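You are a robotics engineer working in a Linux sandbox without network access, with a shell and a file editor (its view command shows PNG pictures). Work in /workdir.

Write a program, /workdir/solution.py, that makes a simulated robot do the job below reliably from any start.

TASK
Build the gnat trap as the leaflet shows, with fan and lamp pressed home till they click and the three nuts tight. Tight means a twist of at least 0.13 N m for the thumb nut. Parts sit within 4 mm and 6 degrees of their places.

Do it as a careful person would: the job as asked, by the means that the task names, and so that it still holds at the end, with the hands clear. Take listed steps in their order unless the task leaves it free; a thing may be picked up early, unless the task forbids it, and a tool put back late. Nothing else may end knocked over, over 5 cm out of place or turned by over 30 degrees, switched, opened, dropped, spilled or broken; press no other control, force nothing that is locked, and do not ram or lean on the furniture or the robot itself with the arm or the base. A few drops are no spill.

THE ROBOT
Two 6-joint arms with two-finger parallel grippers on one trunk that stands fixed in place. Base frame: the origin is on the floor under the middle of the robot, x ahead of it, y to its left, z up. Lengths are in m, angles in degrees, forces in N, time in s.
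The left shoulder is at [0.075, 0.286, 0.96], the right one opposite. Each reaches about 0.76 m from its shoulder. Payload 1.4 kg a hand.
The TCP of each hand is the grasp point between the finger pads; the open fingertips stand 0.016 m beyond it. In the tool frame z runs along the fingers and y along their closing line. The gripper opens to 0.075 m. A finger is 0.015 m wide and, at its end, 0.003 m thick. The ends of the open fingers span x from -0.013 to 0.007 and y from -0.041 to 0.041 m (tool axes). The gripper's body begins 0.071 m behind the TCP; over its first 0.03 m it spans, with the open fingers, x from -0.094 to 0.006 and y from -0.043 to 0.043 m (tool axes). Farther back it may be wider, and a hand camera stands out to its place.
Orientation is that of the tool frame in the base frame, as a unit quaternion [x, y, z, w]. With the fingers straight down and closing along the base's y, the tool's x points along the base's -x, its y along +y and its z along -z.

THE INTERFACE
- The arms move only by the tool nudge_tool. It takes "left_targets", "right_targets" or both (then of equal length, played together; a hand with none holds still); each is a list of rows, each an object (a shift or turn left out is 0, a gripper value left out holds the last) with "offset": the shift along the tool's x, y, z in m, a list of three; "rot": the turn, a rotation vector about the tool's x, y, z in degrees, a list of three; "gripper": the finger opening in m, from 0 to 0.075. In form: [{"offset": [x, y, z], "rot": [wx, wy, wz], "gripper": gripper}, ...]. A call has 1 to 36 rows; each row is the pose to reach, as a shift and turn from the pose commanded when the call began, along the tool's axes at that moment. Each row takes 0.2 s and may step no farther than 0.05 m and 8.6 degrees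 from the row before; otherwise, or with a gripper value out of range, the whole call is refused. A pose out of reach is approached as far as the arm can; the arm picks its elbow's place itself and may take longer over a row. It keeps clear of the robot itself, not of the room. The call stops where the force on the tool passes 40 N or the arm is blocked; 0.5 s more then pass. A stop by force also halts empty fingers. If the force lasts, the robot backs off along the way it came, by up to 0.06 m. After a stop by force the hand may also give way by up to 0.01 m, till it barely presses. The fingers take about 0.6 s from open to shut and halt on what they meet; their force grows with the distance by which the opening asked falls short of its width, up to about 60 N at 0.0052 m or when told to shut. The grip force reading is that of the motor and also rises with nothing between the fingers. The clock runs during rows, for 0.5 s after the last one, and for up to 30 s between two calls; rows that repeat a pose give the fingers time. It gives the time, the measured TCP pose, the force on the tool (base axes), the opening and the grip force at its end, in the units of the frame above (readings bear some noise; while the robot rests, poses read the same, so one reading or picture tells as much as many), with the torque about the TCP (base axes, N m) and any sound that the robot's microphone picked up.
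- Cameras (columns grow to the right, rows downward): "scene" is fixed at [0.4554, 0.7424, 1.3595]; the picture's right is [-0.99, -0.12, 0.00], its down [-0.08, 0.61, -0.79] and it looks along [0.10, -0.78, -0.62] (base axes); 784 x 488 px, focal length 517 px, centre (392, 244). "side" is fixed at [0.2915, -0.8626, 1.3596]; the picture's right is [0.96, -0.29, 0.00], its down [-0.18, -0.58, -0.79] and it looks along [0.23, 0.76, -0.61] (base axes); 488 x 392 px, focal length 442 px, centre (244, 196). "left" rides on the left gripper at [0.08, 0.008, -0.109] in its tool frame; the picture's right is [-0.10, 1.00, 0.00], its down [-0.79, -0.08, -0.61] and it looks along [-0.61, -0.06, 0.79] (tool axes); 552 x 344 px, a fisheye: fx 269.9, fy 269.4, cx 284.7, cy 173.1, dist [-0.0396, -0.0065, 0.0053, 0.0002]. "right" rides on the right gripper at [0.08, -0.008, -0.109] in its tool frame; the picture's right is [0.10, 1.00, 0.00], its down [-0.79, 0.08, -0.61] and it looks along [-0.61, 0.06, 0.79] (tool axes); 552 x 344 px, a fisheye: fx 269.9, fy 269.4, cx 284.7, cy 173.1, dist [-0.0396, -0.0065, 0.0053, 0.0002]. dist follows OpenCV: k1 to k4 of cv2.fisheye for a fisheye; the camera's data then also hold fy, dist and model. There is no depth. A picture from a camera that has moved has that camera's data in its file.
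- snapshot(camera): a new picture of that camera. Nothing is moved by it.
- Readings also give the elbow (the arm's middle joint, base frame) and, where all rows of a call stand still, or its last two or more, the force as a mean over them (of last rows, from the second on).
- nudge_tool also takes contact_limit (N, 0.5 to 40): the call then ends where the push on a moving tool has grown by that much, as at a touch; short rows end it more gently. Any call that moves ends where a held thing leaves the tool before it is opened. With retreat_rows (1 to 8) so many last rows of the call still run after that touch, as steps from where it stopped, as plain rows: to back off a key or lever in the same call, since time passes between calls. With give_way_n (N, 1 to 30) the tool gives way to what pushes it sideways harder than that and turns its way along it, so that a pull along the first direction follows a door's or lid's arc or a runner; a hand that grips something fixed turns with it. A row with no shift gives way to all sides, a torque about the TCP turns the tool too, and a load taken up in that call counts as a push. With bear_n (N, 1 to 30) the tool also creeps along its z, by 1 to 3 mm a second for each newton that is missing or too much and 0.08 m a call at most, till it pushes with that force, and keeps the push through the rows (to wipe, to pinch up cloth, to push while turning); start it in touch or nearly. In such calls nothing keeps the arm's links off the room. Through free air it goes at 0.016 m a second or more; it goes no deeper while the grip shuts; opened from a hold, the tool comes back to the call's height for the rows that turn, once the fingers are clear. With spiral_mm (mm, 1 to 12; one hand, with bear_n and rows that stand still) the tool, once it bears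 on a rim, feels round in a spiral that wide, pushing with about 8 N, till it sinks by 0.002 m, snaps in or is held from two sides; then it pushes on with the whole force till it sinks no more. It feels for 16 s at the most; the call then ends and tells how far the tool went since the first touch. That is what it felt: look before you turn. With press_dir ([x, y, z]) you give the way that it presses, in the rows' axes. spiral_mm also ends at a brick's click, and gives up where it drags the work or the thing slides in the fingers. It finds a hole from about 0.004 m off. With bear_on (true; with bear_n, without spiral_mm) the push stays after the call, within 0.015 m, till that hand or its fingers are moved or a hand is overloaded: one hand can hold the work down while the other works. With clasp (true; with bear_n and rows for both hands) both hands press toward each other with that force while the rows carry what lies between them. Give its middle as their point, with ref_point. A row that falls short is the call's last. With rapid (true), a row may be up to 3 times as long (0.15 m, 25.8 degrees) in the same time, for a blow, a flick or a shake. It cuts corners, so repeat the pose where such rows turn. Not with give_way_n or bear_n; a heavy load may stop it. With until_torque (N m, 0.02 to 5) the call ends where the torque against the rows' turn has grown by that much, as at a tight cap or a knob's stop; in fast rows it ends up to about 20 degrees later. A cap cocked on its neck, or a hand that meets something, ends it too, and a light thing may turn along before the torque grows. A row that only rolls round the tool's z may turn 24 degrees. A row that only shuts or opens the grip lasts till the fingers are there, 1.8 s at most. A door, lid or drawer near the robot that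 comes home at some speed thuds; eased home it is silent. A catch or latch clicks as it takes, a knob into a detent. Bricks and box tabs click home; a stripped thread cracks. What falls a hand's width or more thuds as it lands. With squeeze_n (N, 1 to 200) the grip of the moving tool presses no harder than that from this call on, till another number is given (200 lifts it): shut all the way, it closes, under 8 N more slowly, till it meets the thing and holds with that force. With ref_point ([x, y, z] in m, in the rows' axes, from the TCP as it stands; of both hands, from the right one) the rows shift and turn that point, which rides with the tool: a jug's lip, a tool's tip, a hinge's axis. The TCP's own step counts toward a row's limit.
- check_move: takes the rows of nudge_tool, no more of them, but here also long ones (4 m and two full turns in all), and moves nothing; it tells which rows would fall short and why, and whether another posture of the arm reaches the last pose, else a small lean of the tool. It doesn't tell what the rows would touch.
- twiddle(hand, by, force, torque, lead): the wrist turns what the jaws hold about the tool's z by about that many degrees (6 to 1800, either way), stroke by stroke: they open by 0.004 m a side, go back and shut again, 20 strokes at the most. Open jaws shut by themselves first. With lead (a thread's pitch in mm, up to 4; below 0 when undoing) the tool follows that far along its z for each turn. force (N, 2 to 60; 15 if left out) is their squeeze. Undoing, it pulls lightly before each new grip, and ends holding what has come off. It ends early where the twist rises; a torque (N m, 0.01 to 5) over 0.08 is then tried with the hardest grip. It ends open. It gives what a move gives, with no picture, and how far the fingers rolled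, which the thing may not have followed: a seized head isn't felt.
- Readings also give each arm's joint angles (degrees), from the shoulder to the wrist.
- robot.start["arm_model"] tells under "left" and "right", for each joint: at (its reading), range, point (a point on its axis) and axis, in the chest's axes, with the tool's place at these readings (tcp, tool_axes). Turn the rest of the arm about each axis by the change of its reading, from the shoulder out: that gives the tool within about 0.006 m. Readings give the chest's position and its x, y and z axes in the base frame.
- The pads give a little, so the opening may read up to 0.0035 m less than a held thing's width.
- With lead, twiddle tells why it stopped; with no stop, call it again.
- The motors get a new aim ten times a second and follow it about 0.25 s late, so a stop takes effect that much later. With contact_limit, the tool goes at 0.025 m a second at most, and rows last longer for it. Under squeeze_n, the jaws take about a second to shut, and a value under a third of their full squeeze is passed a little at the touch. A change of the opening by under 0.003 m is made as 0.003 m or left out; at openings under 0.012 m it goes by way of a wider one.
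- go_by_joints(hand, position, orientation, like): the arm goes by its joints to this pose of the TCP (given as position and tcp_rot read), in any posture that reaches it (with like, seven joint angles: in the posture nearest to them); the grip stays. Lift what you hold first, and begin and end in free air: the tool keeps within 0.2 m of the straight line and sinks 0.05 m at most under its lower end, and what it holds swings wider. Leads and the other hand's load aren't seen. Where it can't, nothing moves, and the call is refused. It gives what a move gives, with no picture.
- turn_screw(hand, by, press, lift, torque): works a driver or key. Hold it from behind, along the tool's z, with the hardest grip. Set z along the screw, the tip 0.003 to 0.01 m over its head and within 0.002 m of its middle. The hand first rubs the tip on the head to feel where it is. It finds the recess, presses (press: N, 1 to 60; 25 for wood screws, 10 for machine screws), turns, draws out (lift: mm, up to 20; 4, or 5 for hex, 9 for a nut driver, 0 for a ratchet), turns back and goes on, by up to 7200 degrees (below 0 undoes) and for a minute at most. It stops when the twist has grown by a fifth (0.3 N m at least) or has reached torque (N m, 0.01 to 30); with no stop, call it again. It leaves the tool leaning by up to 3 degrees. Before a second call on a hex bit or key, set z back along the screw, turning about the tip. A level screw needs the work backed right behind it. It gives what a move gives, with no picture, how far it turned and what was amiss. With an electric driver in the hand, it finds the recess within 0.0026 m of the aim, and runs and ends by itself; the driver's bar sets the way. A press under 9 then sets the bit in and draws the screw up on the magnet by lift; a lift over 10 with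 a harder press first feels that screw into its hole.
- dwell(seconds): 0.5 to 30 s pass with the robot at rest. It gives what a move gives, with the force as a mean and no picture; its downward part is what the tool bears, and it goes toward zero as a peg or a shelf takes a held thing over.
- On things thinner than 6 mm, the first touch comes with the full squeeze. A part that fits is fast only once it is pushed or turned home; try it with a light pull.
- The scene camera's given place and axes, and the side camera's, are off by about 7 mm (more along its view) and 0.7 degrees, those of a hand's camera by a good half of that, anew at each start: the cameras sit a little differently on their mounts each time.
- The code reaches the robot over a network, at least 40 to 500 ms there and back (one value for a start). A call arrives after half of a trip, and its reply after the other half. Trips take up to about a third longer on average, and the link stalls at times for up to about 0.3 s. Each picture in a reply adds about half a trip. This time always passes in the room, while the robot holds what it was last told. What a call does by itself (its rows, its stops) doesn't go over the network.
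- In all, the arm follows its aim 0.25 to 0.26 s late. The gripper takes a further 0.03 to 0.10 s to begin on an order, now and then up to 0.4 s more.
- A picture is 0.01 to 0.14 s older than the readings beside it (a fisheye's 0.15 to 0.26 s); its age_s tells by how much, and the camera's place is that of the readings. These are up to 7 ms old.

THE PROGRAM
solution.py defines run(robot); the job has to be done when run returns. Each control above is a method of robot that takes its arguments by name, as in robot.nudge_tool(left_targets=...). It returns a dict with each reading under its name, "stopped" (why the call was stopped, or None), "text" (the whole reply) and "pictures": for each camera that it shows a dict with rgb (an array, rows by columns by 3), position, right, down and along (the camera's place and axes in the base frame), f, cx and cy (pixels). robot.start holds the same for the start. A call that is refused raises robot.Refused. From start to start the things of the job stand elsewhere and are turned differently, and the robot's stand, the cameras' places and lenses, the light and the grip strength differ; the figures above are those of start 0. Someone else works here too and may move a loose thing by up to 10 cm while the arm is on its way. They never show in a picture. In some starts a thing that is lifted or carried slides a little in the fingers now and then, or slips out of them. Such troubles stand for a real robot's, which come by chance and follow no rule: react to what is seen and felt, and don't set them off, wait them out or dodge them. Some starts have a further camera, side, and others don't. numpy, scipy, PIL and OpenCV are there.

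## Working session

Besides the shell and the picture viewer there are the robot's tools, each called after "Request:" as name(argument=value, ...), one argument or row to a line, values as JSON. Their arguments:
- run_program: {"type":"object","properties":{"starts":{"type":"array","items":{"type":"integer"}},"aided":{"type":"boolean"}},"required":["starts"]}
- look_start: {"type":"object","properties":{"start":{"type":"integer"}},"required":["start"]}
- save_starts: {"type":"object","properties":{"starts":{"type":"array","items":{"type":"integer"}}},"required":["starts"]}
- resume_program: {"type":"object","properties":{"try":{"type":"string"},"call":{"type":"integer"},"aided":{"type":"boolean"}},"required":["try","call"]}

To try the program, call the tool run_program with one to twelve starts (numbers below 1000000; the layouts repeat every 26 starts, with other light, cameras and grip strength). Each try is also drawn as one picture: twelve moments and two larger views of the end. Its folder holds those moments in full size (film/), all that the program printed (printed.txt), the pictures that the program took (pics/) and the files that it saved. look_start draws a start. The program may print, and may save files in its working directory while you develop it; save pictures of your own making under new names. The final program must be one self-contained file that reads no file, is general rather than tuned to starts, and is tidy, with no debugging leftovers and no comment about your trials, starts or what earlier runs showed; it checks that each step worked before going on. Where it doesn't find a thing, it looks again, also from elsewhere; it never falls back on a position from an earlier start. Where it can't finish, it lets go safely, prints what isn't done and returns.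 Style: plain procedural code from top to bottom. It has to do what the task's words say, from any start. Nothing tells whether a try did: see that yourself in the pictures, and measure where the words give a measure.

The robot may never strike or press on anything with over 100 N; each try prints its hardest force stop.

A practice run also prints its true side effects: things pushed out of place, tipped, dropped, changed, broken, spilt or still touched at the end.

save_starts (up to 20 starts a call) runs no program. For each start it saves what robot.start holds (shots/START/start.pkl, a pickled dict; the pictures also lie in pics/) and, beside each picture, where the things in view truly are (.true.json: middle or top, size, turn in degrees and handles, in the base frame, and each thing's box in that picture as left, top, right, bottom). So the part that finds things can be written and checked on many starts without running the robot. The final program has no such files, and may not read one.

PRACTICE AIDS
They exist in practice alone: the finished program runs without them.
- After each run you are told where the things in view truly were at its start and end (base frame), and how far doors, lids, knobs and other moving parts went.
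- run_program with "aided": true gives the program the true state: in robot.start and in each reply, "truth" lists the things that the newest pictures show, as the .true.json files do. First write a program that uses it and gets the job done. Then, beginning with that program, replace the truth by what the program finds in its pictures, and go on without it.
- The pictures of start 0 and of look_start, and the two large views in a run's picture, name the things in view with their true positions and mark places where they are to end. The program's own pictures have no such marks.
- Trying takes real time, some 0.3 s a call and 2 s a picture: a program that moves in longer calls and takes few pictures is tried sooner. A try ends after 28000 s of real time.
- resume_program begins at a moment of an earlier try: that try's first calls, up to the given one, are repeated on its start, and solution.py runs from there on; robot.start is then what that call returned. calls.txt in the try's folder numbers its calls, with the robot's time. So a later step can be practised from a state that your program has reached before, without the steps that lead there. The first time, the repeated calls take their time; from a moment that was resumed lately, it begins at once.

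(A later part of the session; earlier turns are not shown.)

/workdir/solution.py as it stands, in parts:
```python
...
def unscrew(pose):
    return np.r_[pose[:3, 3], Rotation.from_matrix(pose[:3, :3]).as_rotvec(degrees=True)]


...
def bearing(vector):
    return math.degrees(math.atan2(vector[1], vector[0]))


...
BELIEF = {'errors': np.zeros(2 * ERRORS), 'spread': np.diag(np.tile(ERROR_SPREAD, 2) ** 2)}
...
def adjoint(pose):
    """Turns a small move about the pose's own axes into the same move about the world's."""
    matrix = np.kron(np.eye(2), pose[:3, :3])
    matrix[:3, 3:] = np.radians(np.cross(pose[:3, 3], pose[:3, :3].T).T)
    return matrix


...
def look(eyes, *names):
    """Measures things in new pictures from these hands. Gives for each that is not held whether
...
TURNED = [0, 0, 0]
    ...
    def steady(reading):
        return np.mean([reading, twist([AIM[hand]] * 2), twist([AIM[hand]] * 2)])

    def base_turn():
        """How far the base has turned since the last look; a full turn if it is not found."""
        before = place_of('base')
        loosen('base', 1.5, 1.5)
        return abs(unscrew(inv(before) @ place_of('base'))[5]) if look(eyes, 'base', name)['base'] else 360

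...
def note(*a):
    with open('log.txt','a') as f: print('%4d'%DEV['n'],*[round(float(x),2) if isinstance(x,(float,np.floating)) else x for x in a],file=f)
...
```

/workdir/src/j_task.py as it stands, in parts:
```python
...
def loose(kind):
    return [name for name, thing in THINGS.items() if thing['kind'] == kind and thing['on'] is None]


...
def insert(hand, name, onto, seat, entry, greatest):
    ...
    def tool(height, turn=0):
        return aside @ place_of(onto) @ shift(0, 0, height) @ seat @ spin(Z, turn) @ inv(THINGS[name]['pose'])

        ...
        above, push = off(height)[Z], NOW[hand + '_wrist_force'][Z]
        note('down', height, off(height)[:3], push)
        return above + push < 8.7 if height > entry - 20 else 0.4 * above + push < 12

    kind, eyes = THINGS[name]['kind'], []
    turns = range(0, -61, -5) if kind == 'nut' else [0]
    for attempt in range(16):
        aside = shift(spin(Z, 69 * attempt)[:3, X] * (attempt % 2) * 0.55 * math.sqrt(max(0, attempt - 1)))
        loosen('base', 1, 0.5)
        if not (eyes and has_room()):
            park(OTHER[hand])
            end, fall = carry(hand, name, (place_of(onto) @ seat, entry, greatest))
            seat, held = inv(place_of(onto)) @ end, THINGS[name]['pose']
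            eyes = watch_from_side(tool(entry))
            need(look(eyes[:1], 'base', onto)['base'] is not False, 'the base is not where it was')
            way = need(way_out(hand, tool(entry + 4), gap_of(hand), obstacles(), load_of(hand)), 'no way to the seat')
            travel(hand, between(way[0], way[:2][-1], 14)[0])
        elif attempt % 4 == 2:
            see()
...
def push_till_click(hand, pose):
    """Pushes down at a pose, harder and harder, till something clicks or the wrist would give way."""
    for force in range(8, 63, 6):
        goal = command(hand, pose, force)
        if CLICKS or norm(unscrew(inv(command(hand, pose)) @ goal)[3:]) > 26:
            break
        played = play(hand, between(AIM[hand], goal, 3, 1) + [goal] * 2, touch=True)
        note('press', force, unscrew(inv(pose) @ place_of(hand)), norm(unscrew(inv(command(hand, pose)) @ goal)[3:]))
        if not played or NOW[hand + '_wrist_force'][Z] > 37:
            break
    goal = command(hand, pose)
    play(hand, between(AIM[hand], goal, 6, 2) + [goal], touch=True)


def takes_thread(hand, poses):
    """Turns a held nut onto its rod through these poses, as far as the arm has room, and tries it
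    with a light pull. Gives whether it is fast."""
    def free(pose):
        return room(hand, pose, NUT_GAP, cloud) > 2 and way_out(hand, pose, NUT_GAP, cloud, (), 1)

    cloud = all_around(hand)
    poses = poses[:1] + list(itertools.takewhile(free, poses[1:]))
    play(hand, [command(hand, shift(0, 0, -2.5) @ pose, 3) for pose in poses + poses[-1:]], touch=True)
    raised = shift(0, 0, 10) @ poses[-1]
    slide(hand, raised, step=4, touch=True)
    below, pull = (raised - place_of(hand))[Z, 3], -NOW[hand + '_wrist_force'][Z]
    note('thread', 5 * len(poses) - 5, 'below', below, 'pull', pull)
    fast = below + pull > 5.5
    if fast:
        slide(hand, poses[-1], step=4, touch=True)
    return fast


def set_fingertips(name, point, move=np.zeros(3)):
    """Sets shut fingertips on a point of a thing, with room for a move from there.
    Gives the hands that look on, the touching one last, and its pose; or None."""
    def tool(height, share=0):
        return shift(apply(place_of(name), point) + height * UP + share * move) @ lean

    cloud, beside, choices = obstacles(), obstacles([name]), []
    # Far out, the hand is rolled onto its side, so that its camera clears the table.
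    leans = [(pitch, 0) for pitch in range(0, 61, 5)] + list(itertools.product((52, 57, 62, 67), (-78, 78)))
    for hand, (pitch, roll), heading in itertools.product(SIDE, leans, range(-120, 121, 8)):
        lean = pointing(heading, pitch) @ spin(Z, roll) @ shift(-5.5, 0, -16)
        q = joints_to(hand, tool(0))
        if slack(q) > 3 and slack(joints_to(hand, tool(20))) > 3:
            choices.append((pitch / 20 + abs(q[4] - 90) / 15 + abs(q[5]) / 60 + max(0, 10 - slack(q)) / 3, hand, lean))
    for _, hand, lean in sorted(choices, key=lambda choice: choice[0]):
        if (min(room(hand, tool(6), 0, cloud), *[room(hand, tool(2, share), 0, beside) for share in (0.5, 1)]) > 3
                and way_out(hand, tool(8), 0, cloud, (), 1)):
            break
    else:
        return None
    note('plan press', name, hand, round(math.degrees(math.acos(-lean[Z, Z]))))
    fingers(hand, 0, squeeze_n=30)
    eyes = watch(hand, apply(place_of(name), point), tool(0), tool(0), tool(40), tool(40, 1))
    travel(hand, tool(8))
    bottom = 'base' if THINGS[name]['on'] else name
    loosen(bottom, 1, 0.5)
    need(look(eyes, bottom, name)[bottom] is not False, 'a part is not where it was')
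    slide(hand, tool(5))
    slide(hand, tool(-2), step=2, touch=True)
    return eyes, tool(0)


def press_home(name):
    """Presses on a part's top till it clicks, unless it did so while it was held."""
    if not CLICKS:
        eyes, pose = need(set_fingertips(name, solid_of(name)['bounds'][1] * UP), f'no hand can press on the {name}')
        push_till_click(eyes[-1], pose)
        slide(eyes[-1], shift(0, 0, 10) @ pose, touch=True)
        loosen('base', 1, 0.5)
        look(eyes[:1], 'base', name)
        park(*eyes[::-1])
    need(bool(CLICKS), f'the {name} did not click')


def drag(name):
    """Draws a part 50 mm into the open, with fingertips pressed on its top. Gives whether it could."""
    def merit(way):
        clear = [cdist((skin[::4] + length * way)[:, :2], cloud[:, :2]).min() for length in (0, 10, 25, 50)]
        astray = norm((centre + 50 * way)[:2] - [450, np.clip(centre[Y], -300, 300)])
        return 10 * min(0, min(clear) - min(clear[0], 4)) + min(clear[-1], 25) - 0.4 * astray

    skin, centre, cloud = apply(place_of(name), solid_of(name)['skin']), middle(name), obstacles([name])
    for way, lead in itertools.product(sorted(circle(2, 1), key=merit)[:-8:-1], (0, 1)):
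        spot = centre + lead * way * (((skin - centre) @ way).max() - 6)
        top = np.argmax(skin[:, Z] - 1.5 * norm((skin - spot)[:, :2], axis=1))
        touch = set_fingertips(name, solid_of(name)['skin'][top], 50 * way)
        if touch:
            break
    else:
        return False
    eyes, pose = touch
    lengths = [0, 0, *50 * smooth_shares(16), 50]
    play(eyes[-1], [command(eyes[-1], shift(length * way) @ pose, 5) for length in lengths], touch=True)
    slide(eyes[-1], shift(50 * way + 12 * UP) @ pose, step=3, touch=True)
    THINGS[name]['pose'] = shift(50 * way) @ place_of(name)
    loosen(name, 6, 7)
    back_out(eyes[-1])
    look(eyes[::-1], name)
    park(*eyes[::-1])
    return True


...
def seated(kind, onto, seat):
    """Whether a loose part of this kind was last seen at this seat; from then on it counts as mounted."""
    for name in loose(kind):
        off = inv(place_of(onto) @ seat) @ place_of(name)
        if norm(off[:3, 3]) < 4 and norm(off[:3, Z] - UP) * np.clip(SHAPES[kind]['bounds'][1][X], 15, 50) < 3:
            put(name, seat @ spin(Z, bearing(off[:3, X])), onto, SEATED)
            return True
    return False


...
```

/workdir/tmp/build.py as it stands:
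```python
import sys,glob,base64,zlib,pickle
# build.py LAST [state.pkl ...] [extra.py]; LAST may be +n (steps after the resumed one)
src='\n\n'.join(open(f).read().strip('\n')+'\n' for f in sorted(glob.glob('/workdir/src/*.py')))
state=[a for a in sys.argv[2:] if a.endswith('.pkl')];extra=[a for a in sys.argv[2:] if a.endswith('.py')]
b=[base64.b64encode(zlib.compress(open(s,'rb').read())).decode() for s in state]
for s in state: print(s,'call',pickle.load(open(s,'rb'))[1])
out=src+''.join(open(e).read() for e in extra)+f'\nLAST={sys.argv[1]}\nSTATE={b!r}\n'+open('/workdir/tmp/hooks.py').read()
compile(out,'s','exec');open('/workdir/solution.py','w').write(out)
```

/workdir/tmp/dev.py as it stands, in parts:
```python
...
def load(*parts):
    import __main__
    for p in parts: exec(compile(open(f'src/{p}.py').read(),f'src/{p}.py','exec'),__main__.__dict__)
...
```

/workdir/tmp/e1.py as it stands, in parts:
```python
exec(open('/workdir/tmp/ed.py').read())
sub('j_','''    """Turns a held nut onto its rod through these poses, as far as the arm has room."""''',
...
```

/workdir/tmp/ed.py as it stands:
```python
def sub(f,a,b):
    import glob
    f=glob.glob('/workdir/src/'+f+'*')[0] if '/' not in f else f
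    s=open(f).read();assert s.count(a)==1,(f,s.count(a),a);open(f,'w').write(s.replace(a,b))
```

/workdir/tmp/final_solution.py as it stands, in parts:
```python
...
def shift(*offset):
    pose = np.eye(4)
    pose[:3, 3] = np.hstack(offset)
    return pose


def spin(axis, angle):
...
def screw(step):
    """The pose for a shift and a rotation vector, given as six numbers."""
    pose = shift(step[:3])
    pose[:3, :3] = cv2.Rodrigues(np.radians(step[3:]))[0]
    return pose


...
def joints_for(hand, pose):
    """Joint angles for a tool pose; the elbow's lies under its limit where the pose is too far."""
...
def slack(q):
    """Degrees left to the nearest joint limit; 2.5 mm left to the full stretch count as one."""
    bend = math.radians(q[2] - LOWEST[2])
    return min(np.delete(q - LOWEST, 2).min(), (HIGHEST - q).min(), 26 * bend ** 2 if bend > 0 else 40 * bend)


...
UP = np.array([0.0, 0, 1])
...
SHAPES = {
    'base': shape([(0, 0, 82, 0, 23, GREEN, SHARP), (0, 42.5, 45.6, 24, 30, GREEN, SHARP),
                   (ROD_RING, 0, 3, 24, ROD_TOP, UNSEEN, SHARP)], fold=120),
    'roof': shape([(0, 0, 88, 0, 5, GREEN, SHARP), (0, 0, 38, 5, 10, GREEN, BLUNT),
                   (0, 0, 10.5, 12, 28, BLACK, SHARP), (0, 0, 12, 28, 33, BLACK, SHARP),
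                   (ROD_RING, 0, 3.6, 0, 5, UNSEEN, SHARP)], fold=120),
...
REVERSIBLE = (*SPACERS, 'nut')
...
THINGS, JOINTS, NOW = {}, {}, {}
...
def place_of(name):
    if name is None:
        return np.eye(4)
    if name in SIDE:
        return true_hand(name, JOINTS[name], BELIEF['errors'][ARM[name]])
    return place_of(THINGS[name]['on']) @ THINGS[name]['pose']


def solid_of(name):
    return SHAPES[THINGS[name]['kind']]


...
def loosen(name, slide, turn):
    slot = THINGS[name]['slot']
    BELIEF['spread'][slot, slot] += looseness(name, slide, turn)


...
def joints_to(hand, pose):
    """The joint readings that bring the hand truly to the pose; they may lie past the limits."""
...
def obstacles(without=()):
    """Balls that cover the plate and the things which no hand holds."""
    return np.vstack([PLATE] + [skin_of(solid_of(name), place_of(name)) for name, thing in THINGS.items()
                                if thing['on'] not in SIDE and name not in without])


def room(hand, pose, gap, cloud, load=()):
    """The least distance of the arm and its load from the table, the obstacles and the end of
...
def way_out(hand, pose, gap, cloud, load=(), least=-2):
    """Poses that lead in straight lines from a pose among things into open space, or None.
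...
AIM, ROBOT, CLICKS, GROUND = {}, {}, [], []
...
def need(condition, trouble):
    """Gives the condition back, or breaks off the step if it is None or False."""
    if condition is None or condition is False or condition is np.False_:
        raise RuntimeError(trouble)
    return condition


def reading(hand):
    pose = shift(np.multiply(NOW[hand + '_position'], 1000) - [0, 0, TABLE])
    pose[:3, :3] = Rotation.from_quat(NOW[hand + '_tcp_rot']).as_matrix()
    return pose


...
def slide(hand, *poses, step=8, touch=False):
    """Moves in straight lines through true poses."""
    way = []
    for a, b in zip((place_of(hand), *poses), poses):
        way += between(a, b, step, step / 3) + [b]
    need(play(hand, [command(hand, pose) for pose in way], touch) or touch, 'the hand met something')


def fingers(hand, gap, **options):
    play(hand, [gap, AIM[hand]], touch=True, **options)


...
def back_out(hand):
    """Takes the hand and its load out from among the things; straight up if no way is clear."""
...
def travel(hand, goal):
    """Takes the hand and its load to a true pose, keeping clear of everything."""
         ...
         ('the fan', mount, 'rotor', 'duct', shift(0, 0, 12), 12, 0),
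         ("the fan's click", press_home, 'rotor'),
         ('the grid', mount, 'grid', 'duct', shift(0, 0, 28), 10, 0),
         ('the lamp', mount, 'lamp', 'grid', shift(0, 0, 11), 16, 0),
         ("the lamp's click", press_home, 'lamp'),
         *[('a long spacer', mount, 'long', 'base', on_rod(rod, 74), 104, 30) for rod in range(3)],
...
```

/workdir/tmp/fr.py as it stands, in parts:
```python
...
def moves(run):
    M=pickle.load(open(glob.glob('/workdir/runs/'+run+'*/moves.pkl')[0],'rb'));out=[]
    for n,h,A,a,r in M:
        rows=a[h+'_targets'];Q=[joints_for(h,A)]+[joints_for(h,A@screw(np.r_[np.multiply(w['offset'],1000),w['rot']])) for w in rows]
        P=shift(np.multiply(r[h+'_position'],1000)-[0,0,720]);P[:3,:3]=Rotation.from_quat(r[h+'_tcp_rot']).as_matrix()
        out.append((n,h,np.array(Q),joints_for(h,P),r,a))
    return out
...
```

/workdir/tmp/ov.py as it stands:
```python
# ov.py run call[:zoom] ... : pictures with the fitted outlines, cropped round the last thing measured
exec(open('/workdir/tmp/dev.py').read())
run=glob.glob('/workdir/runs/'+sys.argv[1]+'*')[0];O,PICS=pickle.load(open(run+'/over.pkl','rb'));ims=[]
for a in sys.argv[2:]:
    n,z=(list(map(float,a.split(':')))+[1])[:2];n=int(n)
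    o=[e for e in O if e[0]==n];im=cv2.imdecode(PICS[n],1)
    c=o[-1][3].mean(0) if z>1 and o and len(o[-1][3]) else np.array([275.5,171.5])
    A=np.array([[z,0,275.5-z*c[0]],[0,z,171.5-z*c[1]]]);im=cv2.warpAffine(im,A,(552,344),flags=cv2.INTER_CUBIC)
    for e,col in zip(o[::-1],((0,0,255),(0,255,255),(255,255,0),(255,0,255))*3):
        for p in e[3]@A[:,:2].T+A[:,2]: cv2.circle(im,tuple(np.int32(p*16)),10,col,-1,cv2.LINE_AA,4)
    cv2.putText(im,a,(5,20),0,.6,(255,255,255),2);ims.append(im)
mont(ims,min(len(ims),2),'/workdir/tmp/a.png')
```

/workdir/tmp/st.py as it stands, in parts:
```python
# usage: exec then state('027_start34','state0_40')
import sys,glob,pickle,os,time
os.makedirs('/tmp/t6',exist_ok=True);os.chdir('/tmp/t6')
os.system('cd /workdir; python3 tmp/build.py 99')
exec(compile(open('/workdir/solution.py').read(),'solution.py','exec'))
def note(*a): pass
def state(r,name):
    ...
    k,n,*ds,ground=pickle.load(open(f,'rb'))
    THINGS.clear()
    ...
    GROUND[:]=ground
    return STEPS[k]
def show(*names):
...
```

```bash
cd /workdir; cat tmp/jq.py; python3 tmp/jq.py 043_start52 1119-1127; grep -c . runs/043_start54/calls.txt; grep -n "snap\b\|click" runs/043_start54/calls.txt | head; sed -n 403,406p runs/043_start54/calls.txt | cut -c1-300; grep "^ 404" runs/043_start54/log.txt; python3 - <<'E'
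import pickle,glob,numpy as np
np.set_printoptions(precision=1,suppress=True)
for f in sorted(glob.glob('/workdir/runs/043_start52/state1[678]*')):
    s=pickle.load(open(f,'rb'));T=s[3]
    print(f.split('/')[-1],[(n,t['pose'][:3,3].round(),round(np.degrees(np.arctan2(t['pose'][1,0],t['pose'][0,0])))) for n,t in T.items() if t['on'] is None and n!='leaflet'])
E
python3 tmp/ov.py 043_start52 1115 1116 1118 1119 1145 1147
```

```text
exec(open('/workdir/tmp/st.py').read())
M=pickle.load(open(glob.glob('/workdir/runs/'+sys.argv[1]+'*')[0]+'/moves.pkl','rb'))
for n,h,aim,a,r in M:
    if any(int(x.split('-')[0])<=n<=int(x.split('-')[-1]) for x in sys.argv[2:]):
        NOW.update(r);w=a[h+'_targets'][-1];p=aim@screw(np.r_[np.multiply(w['offset'],1000),w['rot']])
        print(n,h[0],len(a[h+'_targets']),'cmd',p[:3,3],joints_for(h,p),'lag',(reading(h)-p)[:3,3],joints_for(h,reading(h))-joints_for(h,p),'F',np.array(r[h+'_wrist_force']))
1120 l 2 cmd [465.1 -85.4 207.7] [43.2 45.4 57.1 43.3 87.6 -4.4] lag [-0.3 -0.3 -1.3] [ 0.1  0.2 -0.2  0.1  0.2  0. ] F [ 1.2 -3.   0. ]
1121 l 4 cmd [465.1 -85.6 200.1] [43.2 45.4 58.7 41.6 87.6 -4.4] lag [-0.2  0.2  2. ] [ 0.  -0.1 -0.3  0.4  0.1 -0.1] F [ 2.1 -1.9  5.6]
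1122 l 12 cmd [466.6 -79.6 193.3] [ 39.   59.7  31.8  68.   64.6 -55.1] lag [ 4.8 -8.1  7.5] [-0.  -0.6  0.3 -2.4 -1.1  0.2] F [-4.8  3.5 -0.4]
1123 l 4 cmd [468.5 -83.4 210.1] [ 39.1  62.   23.8  72.4  64.1 -55.1] lag [ 12.  -11.8  14.4] [-0.   0.1 -2.  -2.9 -0.7 -0.1] F [-1.8  2.2  6.7]
1124 l 32 cmd [464.2 -86.5 208.2] [43.4 45.5 56.9 43.5 87.6 -4.4] lag [ -0.1 -21.2  13.8] [ 0.3 -0.6  0.  -3.9 -4.1  0.5] F [-2.5 -2.4  4.8]
1125 l 2 cmd [ 464.1 -107.7  222. ] [43.7 44.8 56.9 39.6 83.5 -3.9] lag [-0.1  0.1 -0.1] [-0.  -0.   0.1 -0.1 -0.  -0. ] F [-1.9 -3.   4.9]
1126 l 2 cmd [ 464.5 -106.9  229.8] [43.6 44.8 55.1 41.4 83.4 -3.9] lag [-3.4  6.7 -7.4] [-0.   0.   0.7  1.2  0.8  0.1] F [-4.5  0.   0.6]
1127 l 31 cmd [538.4 129.7  49.8] [19.7 45.5 95.2  5.3 90.2 -0.3] lag [-1.9 25.9 10.3] [-1.6 -2.7  2.1  1.3  2.9 -2.1] F [-1.6  0.8  0.5]
741
403 985.1 s nudge_tool
404 986.0 s nudge_tool
405 987.5 s nudge_tool
406 987.6 s snapshot
 404   . r 18 t986 z163.5 F [-0.5 -1.   3.8] T0.00 gap0.0/0 stopped in row 2 (right hand): the force on the tool passed its limit at 40 N (the readings are from after the stop); the commanded pose is now the measured one
state16_665.pkl [('base', array([586., -52.,  -1.]), 0), ('rack', array([ 446., -240.,   -0.]), 6), ('block', array([438., -25.,  -1.]), 1), ('nut 9', array([ 424., -384.,    0.]), 0), ('nut 10', array([ 421., -106.,   -0.]), 0), ('nut 11', array([ 660., -444.,   -0.]), 0)]
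state16_700.pkl [('base', array([589., -50.,  -1.]), 1), ('rack', array([ 446., -240.,   -0.]), 6), ('block', array([438., -25.,  -1.]), 1), ('nut 10', array([ 421., -106.,   -0.]), 0), ('nut 11', array([ 660., -444.,   -0.]), 0)]
state17_1007.pkl [('rack', array([ 447., -240.,   -0.]), 6), ('base', array([564., -54.,   1.]), -15), ('block', array([439., -24.,  -1.]), 1), ('nut 4', array([ 421., -105.,   -0.]), 0)]
state17_839.pkl [('base', array([587., -50.,  -1.]), -2), ('rack', array([ 446., -240.,   -0.]), 6), ('block', array([438., -25.,  -1.]), 1), ('nut 10', array([ 421., -106.,   -0.]), 0), ('nut 11', array([ 660., -444.,   -0.]), 0)]
state17_874.pkl [('base', array([586., -51.,  -1.]), -2), ('rack', array([ 446., -240.,   -0.]), 6), ('block', array([438., -25.,  -1.]), 1), ('nut 10', array([ 421., -106.,   -0.]), 0)]
state18_1095.pkl [('rack', array([ 445., -239.,   -0.]), 6), ('base', array([525., -53.,   0.]), -44), ('block', array([423., -20.,  -0.]), -13), ('nut 4', array([ 419., -104.,    1.]), 0)]Traceback (most recent call last):
  File "/workdir/tmp/ov.py", line 6, in <module>
    o=[e for e in O if e[0]==n];im=cv2.imdecode(PICS[n],1)
                                                ~~~~^^^
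KeyError: 1145
```

View /workdir/tmp/a.png

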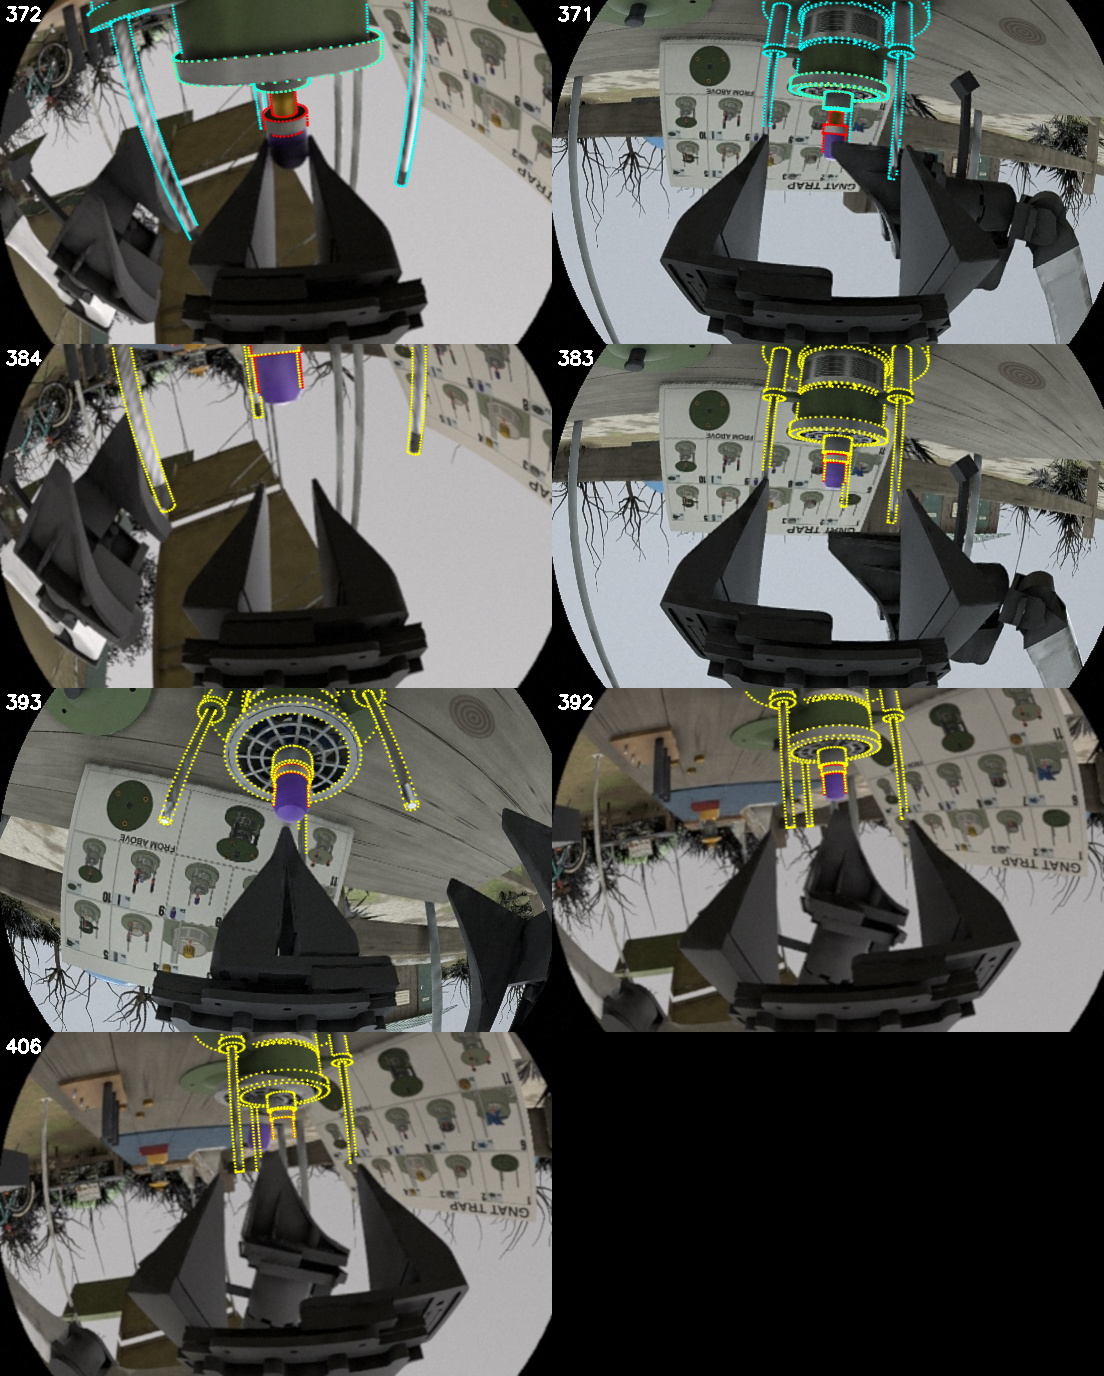

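```bash
cd /workdir; cat > tmp/tw.py <<'E'
import glob,re,sys
for f in sorted(sum([glob.glob(f'/workdir/runs/{r}*/log.txt') for r in sys.argv[1:]],[])):
    L=open(f).read().split('\n');out=[]
    for l in L:
        w=l.split()
        if ' plan turn' in l[:15]: out=[f.split('/')[3][-2:],w[5][0].upper()+w[6]]
        if ' thread ' in l[:12]: pass
        if w[1:2]==['twist']: out.append('%.0f'%(100*float(w[3])))
        if w[1:2]==['idle']: out.append('|')
        if w[1:3]==['nut','z'] and '|' in out: out.append('(%s)'%w[6][:4]);b=float(w[-1])
        if w[1:3]==['nut','z'] and '|' not in out: b0=float(w[-1]) if w[-1][-1]!=']' else 0
        if w[1:2]==['tight']:
            k=[i for i,x in enumerate(out) if x.lstrip('-').isdigit() and int(x)>12 and i>1]
            print(*out[:2],*out[max(2,k[0]-2):],'=> T',w[4],'turn %.0f'%(float(w[-1])-b0))
E
python3 tmp/tw.py 032 043
```

```text
43 L55 12 10 13 15 (0.11) | 9 12 17 18 21 22 (0.23) | 24 32 33 => T 2345.0 turn 0
43 L35 8 12 35 52 => T 2390.0 turn -0
43 R35 -2 5 15 15 20 (0.24) | 29 36 42 => T 2345.0 turn -1
45 R50 | 9 14 14 10 10 (0.51) | 9 10 19 17 13 (0.2) | 11 17 22 38 20 20 (0.26) | 36 => T 2415.0 turn 0
45 L35 10 11 13 7 11 (0.14) | 8 13 21 17 14 21 (0.03) | 60 (0.66) | 27 => T 2430.0 turn -1
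45 R35 -2 11 33 14 13 (1.1) | 33 37 => T 2430.0 turn -3
46 R50 12 12 23 (0.13) | 10 16 22 33 22 20 (0.09) | 39 => T 2415.0 turn -0
46 R45 | 29 2 34 (0.23) | 5 34 10 8 (0.2) | 37 => T 2235.0 turn 0
46 R35 2 10 29 (0.2) | 48 (0.29) | 36 => T 2430.0 turn -1
47 R35 10 6 32 45 => T 2190.0 turn -1
47 L35 | 8 25 41 (0.69) | 11 17 22 23 27 => T 2250.0 turn -1
47 R35 | 16 37 48 => T 2155.0 turn -1
48 R35 | 7 16 16 20 18 20 (0.29) | 35 39 => T 2230.0 turn 0
48 L35 | 12 38 19 24 23 13 (0.08) | 76 => T 2215.0 turn -1
48 R35 2 11 14 (0.17) | 33 40 40 => T 2245.0 turn -1
57 L55 | 10 24 40 18 15 (0.67) | 16 14 14 18 17 13 (7.75) => T 2250.0 turn -9
57 L35 | 10 32 44 (0.35) | 10 63 => T 2205.0 turn -1
57 L45 8 12 13 14 (0.32) | 22 28 30 31 => T 2260.0 turn -1
58 R35 5 10 17 14 20 (0.03) | 62 (1.57) | 45 => T 2230.0 turn -3
58 R35 | 17 36 47 => T 2155.0 turn 0
58 R35 | 20 45 (0.28) | 31 => T 2155.0 turn -1
59 R40 | 13 38 14 15 3 19 (0.02) | 31 35 => T 2230.0 turn 0
59 L35 | 11 31 24 1 10 (0.31) | 60 => T 2225.0 turn -1
59 R35 11 11 21 18 21 (0.01) | 33 32 41 => T 2245.0 turn -0
60 R35 | 14 24 43 (0.16) | 56 => T 2170.0 turn 0
60 R35 | 9 40 46 => T 2165.0 turn -4
60 R35 | 11 32 47 => T 2165.0 turn -1
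62 L55 (0.39) | 57 (0.16) | 10 22 22 24 => T 2205.0 turn -0
62 L35 | 8 14 20 34 48 => T 2195.0 turn -1
62 R55 | 12 16 21 33 52 => T 2185.0 turn -1
63 R55 10 12 19 19 19 (0.0) | 15 -4 4 8 7 (0.42) | 3 5 7 10 (0.55) | -8 10 16 9 (0.51) | -16 27 29 27 45 => T 2550.0 turn -7
63 L50 | 9 17 28 40 (0.18) | 21 -0 11 13 13 13 (0.92) | 54 => T 2295.0 turn -1
63 R35 | 3 20 39 56 => T 2180.0 turn -1
49 R55 9 12 14 18 15 (0.4) | 14 19 21 31 47 => T 2260.0 turn 1
49 L50 5 12 13 13 14 (0.31) | 4 11 20 28 17 15 (0.39) | 28 30 38 => T 2445.0 turn 0
49 R35 12 11 14 15 19 (0.19) | 35 35 42 => T 2445.0 turn -1
50 R50 12 3 13 13 (0.19) | 54 (0.55) | 58 => T 2230.0 turn -1
50 L35 | 18 24 23 21 26 26 (0.79) | 37 => T 2215.0 turn -1
50 R35 | 18 38 55 => T 2155.0 turn -1
51 R55 5 6 19 34 21 (0.2) | 60 => T 2215.0 turn -0
51 L55 12 11 13 (0.2) | 14 17 24 33 46 => T 2275.0 turn -1
51 R35 | 18 2 13 19 19 12 (0.31) | 35 35 35 => T 2255.0 turn -1
52 R55 | 17 19 14 13 17 (0.43) | 12 25 25 29 26 (0.13) | 12 26 => T 2290.0 turn -1
52 L55 | 41 (0.31) | 13 20 19 24 15 21 22 (360) => T 2325.0 turn -2
53 L55 | 12 14 18 13 21 23 (0.69) | 33 11 16 19 21 17 (4.1) => T 2250.0 turn -5
53 L35 (0.51) | 25 24 26 25 22 30 => T 2300.0 turn -1
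53 L35 | 5 23 33 9 13 (0.11) | 7 14 10 14 17 19 (0.2) | 63 (1.26) | 43 => T 2330.0 turn -2
55 R55 7 11 27 36 18 (0.35) | 24 34 => T 2230.0 turn -1
55 R35 | 16 32 45 => T 2155.0 turn -0
55 R35 3 10 35 (0.25) | 16 22 25 28 34 => T 2275.0 turn -1
56 R55 | 9 16 33 44 => T 2265.0 turn -2
56 L35 4 12 26 (0.17) | 45 (0.1) | 15 26 => T 2245.0 turn -0
56 R35 | 10 33 54 => T 2165.0 turn -1
61 R55 10 8 26 (0.19) | 31 49 => T 2230.0 turn -0
61 R35 | 7 25 40 58 => T 2180.0 turn -0
61 R35 | 16 31 14 30 49 => T 2185.0 turn -1
64 R45 | 13 18 18 20 23 23 (0.31) | 62 => T 2215.0 turn 0
64 L35 | 11 46 (0.08) | 53 => T 2165.0 turn -0
64 R35 | 13 24 44 (0.32) | 55 => T 2170.0 turn -0
65 R40 | 13 12 36 54 => T 2180.0 turn -2
65 R35 (0.06) | 31 49 => T 2240.0 turn -1
65 R35 | 0 14 28 36 10 15 (0.12) | 66 => T 2215.0 turn -0
67 R35 8 12 22 (0.08) | 37 64 => T 2230.0 turn -1
67 R35 4 5 18 33 41 (0.15) | 33 => T 2215.0 turn 0
67 R35 2 9 30 8 -7 (0.03) | 56 (0.37) | 7 15 21 24 16 22 => T 2325.0 turn -1
```

```bash
cd /workdir; cat tmp/st.py; cat > tmp/th.py <<'E'
exec(open('/workdir/tmp/st.py').read())
for run in sorted(sum([glob.glob(f'/workdir/runs/{r}*') for r in sys.argv[1:]],[])):
    M={m[0]:m for m in pickle.load(open(run+'/moves.pkl','rb'))};L=open(run+'/log.txt').read().split('\n')
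    for i,l in enumerate(L):
        w=l.split()
        if w[1:2]==['thread']:
            o=[]
            for n in (int(w[0])-1,int(w[0])):
                _,h,aim,a,r=M[n];NOW.update(r);x=a[h+'_targets'][-1];p=aim@screw(np.r_[np.multiply(x['offset'],1000),x['rot']])
                o+=[(reading(h)-p)[:3,3].round().astype(int),np.array(r[h+'_wrist_force']).round().astype(int)]
            seen=[x for x in L[i:i+14] if ' seen ' in x];see=[x for x in L[i:i+12] if ' see ' in x and ' base ' in x]
            print(run[-2:],h[0],'elb %.0f'%joints_for(h,p)[2],w[2],w[4],w[6],*o,'|',' '.join(seen[0].split()[3:6]) if seen else '-',[x.split()[5] for x in see])
E
python3 tmp/th.py 043
```

```text
# usage: exec then state('027_start34','state0_40')
import sys,glob,pickle,os,time
os.makedirs('/tmp/t6',exist_ok=True);os.chdir('/tmp/t6')
os.system('cd /workdir; python3 tmp/build.py 99')
exec(compile(open('/workdir/solution.py').read(),'solution.py','exec'))
def note(*a): pass
def state(r,name):
    RUN=glob.glob('/workdir/runs/'+r+'*')[0];f=sorted(glob.glob(f'{RUN}/state{name}_*.pkl') or glob.glob(f'{RUN}/state{name}.pkl'))[-1]
    k,n,*ds,ground=pickle.load(open(f,'rb'))
    THINGS.clear()
    for d,e in zip((BELIEF,THINGS,JOINTS,NOW,AIM),ds): d.update(e)
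    GROUND[:]=ground
    return STEPS[k]
def show(*names):
    for n in names or THINGS: p=place_of(n);print(n,THINGS[n]['on'],p[:3,3],'zz %.2f'%p[2,2],'b %.0f'%bearing(p[:3,2] if lies(p) else p[:3,0]))
49 r elb 31 45 3.92 3.6 [ 8  0 10] [-5 -6  0] [ 0 -1 -4] [ 4  2 -4] | [ 1.2 -0.7 ['0.61', '0.69']
49 r elb 25 30 5.03 7.8 [6 3 7] [-5 -4  0] [-4 -3 -6] [-2 -2 -8] | [ 0.3 -0.3 ['0.45', '0.58']
49 r elb 43 60 6.43 6.9 [2 1 5] [-4 -2  2] [ 0  2 -7] [ 3  2 -7] | [ 0.3 1.1 ['0.67', '0.58']
50 r elb 15 35 10.11 1.1 [5 0 6] [4 2 8] [ 5  3 -2] [ 4  2 -1] | [ 0.6 -0.9 ['0.66', '0.64']
50 r elb 42 60 5.07 6.7 [ 2 -2  4] [-3 -2  3] [-1 -3 -5] [ 4  1 -7] | [-0.5 -2.4 -0.7 ['0.49', '0.50']
50 r elb 80 60 6.78 7.0 [ 3 -2  5] [-2 -2  5] [-3  3 -7] [ 2  1 -7] | [-1.4 -0.6 0.2 ['0.58', '0.57']
51 r elb 30 30 7.41 5.3 [5 0 8] [6 3 7] [-4 -1 -7] [ 2  0 -5] | [-1.4 -0.8 0.5 ['0.63', '0.68']
51 r elb 25 25 10.32 1.7 [6 2 9] [4 4 8] [ -7   0 -10] [ 6  6 -2] | [-0.4 0.3 -0.1 ['0.59', '0.68']
51 r elb 28 60 6.88 6.5 [2 0 4] [5 3 9] [ 0  0 -7] [ 5  3 -6] | [-0.7 0.2 1. ['0.66', '0.67']
52 r elb 27 55 5.64 4.3 [ 7 -3  9] [-2 -2  1] [-2 -1 -6] [-1 -2 -4] | [ 1.1 1.5 ['0.59', '0.62']
52 r elb 25 35 6.28 7.6 [5 1 7] [-3 -3  0] [-3 -2 -6] [-1 -2 -8] | [-0.9 0.3 0.6 ['0.58', '0.68']
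52 l elb 24 50 -12.75 -6.7 [ 5 -8  8] [-5  4  0] [ 12 -12  14] [-2  2  7] | - []
53 r elb 34 50 6.49 4.9 [ 6 -1 10] [-3 -4  3] [-2 -2 -7] [ 0 -2 -5] | [-0.8 0.9 0.7 ['0.56', '0.71']
53 r elb 28 40 7.68 6.2 [5 3 8] [-4 -3  2] [-5 -3 -8] [-2 -2 -6] | [-3.9 3.2 1.6 ['0.50', '0.59']
53 r elb 19 50 6.65 9.7 [2 1 4] [-2 -4  1] [-3  1 -7] [ -2  -2 -10] | [-1.7 1. 0.3 ['0.53', '0.67']
55 r elb 30 40 4.21 5.3 [ 8 -2  8] [-8 -2  2] [ 1  1 -4] [-4 -2 -5] | [-1.9 1.9 1.5 ['0.59', '0.79']
55 r elb 37 60 5.33 5.9 [3 0 5] [-4 -2  3] [ 0 -1 -5] [ 5  2 -6] | [-0.2 -0.2 0.5 ['0.54', '0.69']
55 r elb 50 60 5.02 10.1 [ 3 -1  4] [-5 -1  2] [ 0  0 -5] [ -6   0 -10] | [ 0.8 -0.8 ['0.50', '0.79']
56 r elb 23 30 4.45 5.8 [6 1 8] [-6 -5  2] [-3 -2 -5] [-2 -4 -6] | [-0.3 -0.4 0.2 ['0.68', '0.70']
56 r elb 29 45 7.1 5.0 [5 3 7] [-5 -6  0] [-4 -2 -7] [ 3  3 -5] | [-0.7 -0.5 0.2 ['0.66', '0.56']
56 r elb 65 60 7.16 9.9 [ 4 -1  6] [-2 -2  4] [-5  3 -7] [ -2  -2 -10] | [-0.5 0.2 -0.3 ['0.56', '0.62']
61 r elb 23 50 5.57 5.9 [7 1 6] [-4 -2  2] [-1  2 -6] [-1 -1 -6] | [ 1. -1.1 ['0.64', '0.71']
61 r elb 38 60 6.59 7.0 [3 1 5] [-4 -3  3] [-2 -1 -7] [ 2  1 -7] | [ 0. -1. ['0.63', '0.60']
61 r elb 53 60 6.51 9.6 [1 1 5] [-3 -2  5] [ 1  1 -7] [ -3   0 -10] | [-0.7 -0.1 -0.6 ['0.64', '0.67']
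64 r elb 19 40 2.66 5.4 [6 3 6] [-6 -4  2] [-2  0 -3] [-4 -2 -5] | [-0.4 -0.3 0.7 ['0.62', '0.74']
64 r elb 33 60 4.6 10.3 [3 1 4] [-1  0  3] [ 1 -2 -5] [ -4  -5 -10] | [ 1.1 -1.8 ['0.61', '0.67']
64 r elb 70 60 4.2 9.9 [1 1 4] [-3  0  7] [ 2  1 -4] [ -4  -2 -10] | [ 0.5 -0.4 ['0.65', '0.81']
65 r elb 19 50 3.14 6.0 [7 0 6] [-6 -4  0] [ 1  1 -3] [-2 -1 -6] | [ 0.3 -2.5 ['0.65', '0.61']
65 l elb 16 45 6.7 4.9 [ 4 -3  6] [ 5 -2  7] [-1  2 -6] [ 2 -2 -5] | [ 0.4 0.2 ['0.64', '0.66']
65 r elb 70 60 4.94 10.2 [1 0 4] [-2 -1  4] [ 2  1 -5] [ -3  -1 -10] | [-0.3 0.7 1.3 ['0.67', '0.82']
67 r elb 27 60 6.09 7.9 [ 4 -1  5] [-3 -2  3] [-2 -1 -6] [-2 -2 -8] | [ 0.7 -1.3 ['0.74', '0.70']
67 r elb 57 60 4.52 11.1 [2 2 4] [-1 -1  6] [ 1 -1 -4] [ -1  -3 -11] | [ 0.8 -1.7 ['0.68', '0.59']
67 r elb 68 60 6.0 9.7 [0 1 3] [-4  0  5] [ 2  0 -6] [ -2   1 -10] | [-0.4 0.2 -0.7 ['0.70', '0.62']
```

```bash
cd /workdir; cat tmp/ed.py; python3 - <<'E'
exec(open('tmp/ed.py').read())
# lamp press
sub('j_','''def set_fingertips(name, point, move=np.zeros(3)):
    """Sets shut fingertips on a point of a thing, with room for a move from there.
    Gives the hands that look on, the touching one last, and its pose; or None."""
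''','''def set_fingertips(name, point, gap=0, move=np.zeros(3)):
    """Sets shut fingertips on a point of a thing, or open ones round it, with room for a move from there.
    Gives the hands that look on, the touching one last, and its pose; or None."""
''')
sub('j_','''    cloud, beside, choices = obstacles(), obstacles([name]), []
''','''    cloud, beside, choices = obstacles(), obstacles([name]), []
    tips, start = (shift(-1, 0, -10), 28) if gap else (shift(-5.5, 0, -16), 8)
''')
sub('j_',"spin(Z, roll) @ shift(-5.5, 0, -16)","spin(Z, roll) @ tips")
sub('j_',"slack(joints_to(hand, tool(20))) > 3","slack(joints_to(hand, tool(start + 12))) > 3")
sub('j_','''        if (min(room(hand, tool(6), 0, cloud), *[room(hand, tool(2, share), 0, beside) for share in (0.5, 1)]) > 3
                and way_out(hand, tool(8), 0, cloud, (), 1)):''','''        if (min(room(hand, tool(6), gap, cloud), *[room(hand, tool(2, share), gap, beside) for share in (0.5, 1)]) > 3
                and way_out(hand, tool(start), gap, cloud, (), 1)):''')
sub('j_',"    fingers(hand, 0, squeeze_n=30)\n    eyes = watch","    fingers(hand, gap, squeeze_n=30)\n    eyes = watch")
sub('j_',"    travel(hand, tool(8))\n    bottom","    travel(hand, tool(start))\n    bottom")
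sub('j_',"    slide(hand, tool(-2), step=2, touch=True)\n    return eyes","    slide(hand, tool(0 if gap else -2), step=2, touch=True)\n    return eyes")
sub('j_','''def press_home(name):
    """Presses on a part's top till it clicks, unless it did so while it was held."""
    if not CLICKS:
        eyes, pose = need(set_fingertips(name, solid_of(name)['bounds'][1] * UP), f'no hand can press on the {name}')
        push_till_click(eyes[-1], pose)
        slide(eyes[-1], shift(0, 0, 10) @ pose, touch=True)
''','''def press_home(name, height, gap):
    """Presses a seated part till it clicks, unless it did so while it was held: on its top, or
    where that is round, with a grip from above."""
    if not CLICKS:
        eyes, pose = need(set_fingertips(name, height * UP, gap), f'no hand can press on the {name}')
        fingers(eyes[-1], 0, squeeze_n=45)
        push_till_click(eyes[-1], pose)
        fingers(eyes[-1], gap)
        slide(eyes[-1], shift(0, 0, 10 + gap / 2) @ pose, touch=True)
''')
sub('j_',"solid_of(name)['skin'][top], 50 * way)","solid_of(name)['skin'][top], 0, 50 * way)")
sub('k_',"press_home, 'rotor')","press_home, 'rotor', 19.5, 0)")
sub('k_',"press_home, 'lamp')","press_home, 'lamp', 30, 32)")
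sub('j_','''    """Pushes down at a pose, harder and harder, till something clicks or the wrist would give way."""
    for force in range(8, 63, 6):''','''    """Pushes down at a pose, harder and harder, till something clicks, the wrist would give way or
    the force nears the robot's stop."""
    for force in (8, 14, 20, 26, *range(31, 60, 4)):''')
sub('j_',"NOW[hand + '_wrist_force'][Z] > 37","norm(NOW[hand + '_wrist_force']) > 33")
# nut at its rod
sub('j_','''    loosen('base', 1, 0.5)
    try:
        back_out(hand)''','''    loosen('base', *(2.5, 3) if THINGS[name]['kind'] == 'nut' else (1, 0.5))
    try:
        back_out(hand)''')
sub('j_','''    for name in loose(kind):
        off = inv(place_of(onto) @ seat) @ place_of(name)
        if norm(off[:3, 3]) < 4 and norm(off[:3, Z] - UP) * np.clip(SHAPES[kind]['bounds'][1][X], 15, 50) < 3:''','''    # A spacer or nut that stands at all near a rod's axis can only be on that rod.
    leeway = [9, 9, 4] if kind in REVERSIBLE else 4
    for name in loose(kind):
        off = inv(place_of(onto) @ seat) @ place_of(name)
        if norm(off[:3, 3] / leeway) < 1 and norm(off[:3, Z] - UP) * np.clip(SHAPES[kind]['bounds'][1][X], 15, 50) < 3:''')
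sub('j_',"fast = below + pull > 5.5","fast = abs(below + pull) > 5.5")
E
grep -n "def tighten" -A80 src/j_task.py | sed -n 20,82p
```

```text
def sub(f,a,b):
    import glob
    f=glob.glob('/workdir/src/'+f+'*')[0] if '/' not in f else f
    s=open(f).read();assert s.count(a)==1,(f,s.count(a),a);open(f,'w').write(s.replace(a,b))
402-        return np.mean([reading, twist([AIM[hand]] * 2), twist([AIM[hand]] * 2)])
403-
404-    def base_turn():
405-        """How far the base has turned since the last look; a full turn if it is not found."""
406-        before = place_of('base')
407-        loosen('base', 1.5, 1.5)
408-        return abs(unscrew(inv(before) @ place_of('base'))[5]) if look(eyes, 'base', name)['base'] else 360
409-
410-    foot = (place_of('base') @ on_rod(rod, NUT_SEAT + 3))[:3, 3]
411-    hand, grip, first, last = need(swing_for(shift(foot), obstacles([name])), 'no hand can turn the nut')
412-    note('plan turn', name, hand, round(math.degrees(math.acos(-grip[Z, Z]))), first, last)
413-    fingers(hand, NUT_GAP)
414-    eyes = watch(hand, foot, tool(first), *[tool(heading) for heading in steps(last, first, 25)])
415-    travel(hand, tool(first, 14))
416-    rise, firm, tight = 0, 0, True
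417-    for stroke in itertools.count():
418-        near = TURNED[rod] + first - last > 360 * (NUT_START - NUT_SEAT) - 60 or rise > 0.15
419-        if near or stroke % 4 == 0:
420-            turn = base_turn()
421-            note('nut z', THINGS[name]['pose'][Z, 3], TURNED[rod], 'turn', turn, 'base', place_of('base')[:2, 3], bearing(place_of('base')[:3, X]))
422-            if firm > 0.15 and turn > 4:
423-                break
424-            need(turn < 360, 'the base is not where it was')
425-            slide(hand, tool(first), step=4)
426-        heading, idle, rise = first, 0, min(rise, 0.4)
427-        if near:
428-            idle = steady(twist([0] + [command(hand, tool(first), force) for force in (5, 10, 15, 20, 20, 20)]))
429-            note('idle', idle, NOW[hand + '_wrist_force'])
430-        while heading > last and firm < 0.42 and rise <= 0.4:
431-            by = min(heading - last, 15 if rise > 0.12 else 25) if near else heading - last
432-            rise = twist(arc(heading, heading - by, 20)) - idle if near else twist([0] + arc(first, last), 35)
433-            if near and rise > 0.14:
434-                rise = steady(rise + idle) - idle
435-            firm = max(0, firm + np.clip(rise - 0.17, -0.04, 0.3)) if near else 0
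436-            heading, TURNED[rod] = heading - by, TURNED[rod] + by
437-            THINGS[name]['pose'][Z, 3] = nut_seat(rod)[Z, 3]
438-            note('twist', TURNED[rod], rise, firm, NOW[hand + '_wrist_force']) if near else 0
439-        release = [command(hand, tool(heading), force) for force in (12, 5, 0, 0) if near] + [NUT_GAP]
440-        if firm >= 0.42:
441-            play(hand, release, touch=True)
442-            break
443-        play(hand, release + arc(heading, first)[:-1], rapid=True)
444-        if TURNED[rod] > (3300 if firm == 0 else 4800):
445-            tight = False
446-            break
447-    back_out(hand)
448-    lost = base_turn() == 360
449-    note('tight', lost, THINGS[name]['pose'][Z, 3], TURNED[rod], 'base', place_of('base')[:2, 3], bearing(place_of('base')[:3, X]))
450-    park(*eyes[::-1])
451-    if lost:
452-        survey()
453-    return tight
```

```bash
cd /workdir; python3 - <<'E'
exec(open('tmp/ed.py').read())
sub('j_','''    def base_turn():
        """How far the base has turned since the last look; a full turn if it is not found."""
        before = place_of('base')
        loosen('base', 1.5, 1.5)
        return abs(unscrew(inv(before) @ place_of('base'))[5]) if look(eyes, 'base', name)['base'] else 360
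''','''    def finds_base(eyes, slid, *parts):
        """Looks for the base, which may have slid a little and, under twist, swung round the nut."""
        slot, swing = THINGS['base']['slot'], adjoint(inv(place_of('base')) @ place_of(name))[:, 5] * 4
        BELIEF['spread'][slot, slot] += np.outer(swing, swing) * (peak > 0)
        loosen('base', slid, slid)
        return look(eyes, 'base', *parts)['base']

    def base_follows():
        return -unscrew(inv(untwisted) @ place_of('base'))[5] > (5 if peak > 0.18 else 15)
''')
sub('j_','''    rise, firm, tight = 0, 0, True
''','''    rise, peak, firm, tight, untwisted = 0, 0, 0, True, None
''')
sub('j_','''            turn = base_turn()
            note('nut z', THINGS[name]['pose'][Z, 3], TURNED[rod], 'turn', turn, 'base', place_of('base')[:2, 3], bearing(place_of('base')[:3, X]))
            if firm > 0.15 and turn > 4:
                break
            need(turn < 360, 'the base is not where it was')
''','''            found = finds_base(eyes, 1.5, name)
            untwisted = untwisted if peak else place_of('base')
            note('nut z', THINGS[name]['pose'][Z, 3], TURNED[rod], 'turn', unscrew(inv(untwisted) @ place_of('base'))[5], 'base', place_of('base')[:2, 3], bearing(place_of('base')[:3, X]))
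            if base_follows() or (firm > 0.15 and not found):
                break
            need(found, 'the base is not where it was')
''')
sub('j_',"while heading > last and firm < 0.42 and rise <= 0.4:","while heading > last and firm < 0.42 and rise <= 0.4 and not base_follows():")
sub('j_','''                rise = steady(rise + idle) - idle
''','''                rise = steady(rise + idle) - idle
                peak = max(peak, rise)
                finds_base(eyes[:-1], 0.3)
''')
sub('j_',"note('twist', TURNED[rod], rise, firm, NOW[hand + '_wrist_force']) if near else 0","note('twist', TURNED[rod], rise, firm, unscrew(inv(untwisted) @ place_of('base'))[5], NOW[hand + '_wrist_force']) if near else 0")
sub('j_',"        if firm >= 0.42:\n","        if firm >= 0.42 or base_follows():\n")
sub('j_',"    lost = base_turn() == 360\n","    lost = not finds_base(eyes, 1.5, name)\n")
E
ls runs/043_start54/state1* runs/043_start52/state1[67]* runs/043_start53/state17*; python3 tmp/build.py 12 runs/043_start54/state11_386.pkl; echo "MAXCALL=440" >> solution.py
```

```text
runs/043_start52/state16_665.pkl
runs/043_start52/state16_700.pkl
runs/043_start52/state17_1007.pkl
runs/043_start52/state17_839.pkl
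runs/043_start52/state17_874.pkl
runs/043_start53/state17_674.pkl
runs/043_start53/state17_776.pkl
runs/043_start54/state10_347.pkl
runs/043_start54/state11_386.pkl
runs/043_start54/state11_451.pkl
runs/043_start54/state11_517.pkl
runs/043_start54/state11_583.pkl
runs/043_start54/state11_649.pkl
runs/043_start54/state11_715.pkl
runs/043_start54/state1_40.pkl
runs/043_start54/state11_386.pkl call 386
```

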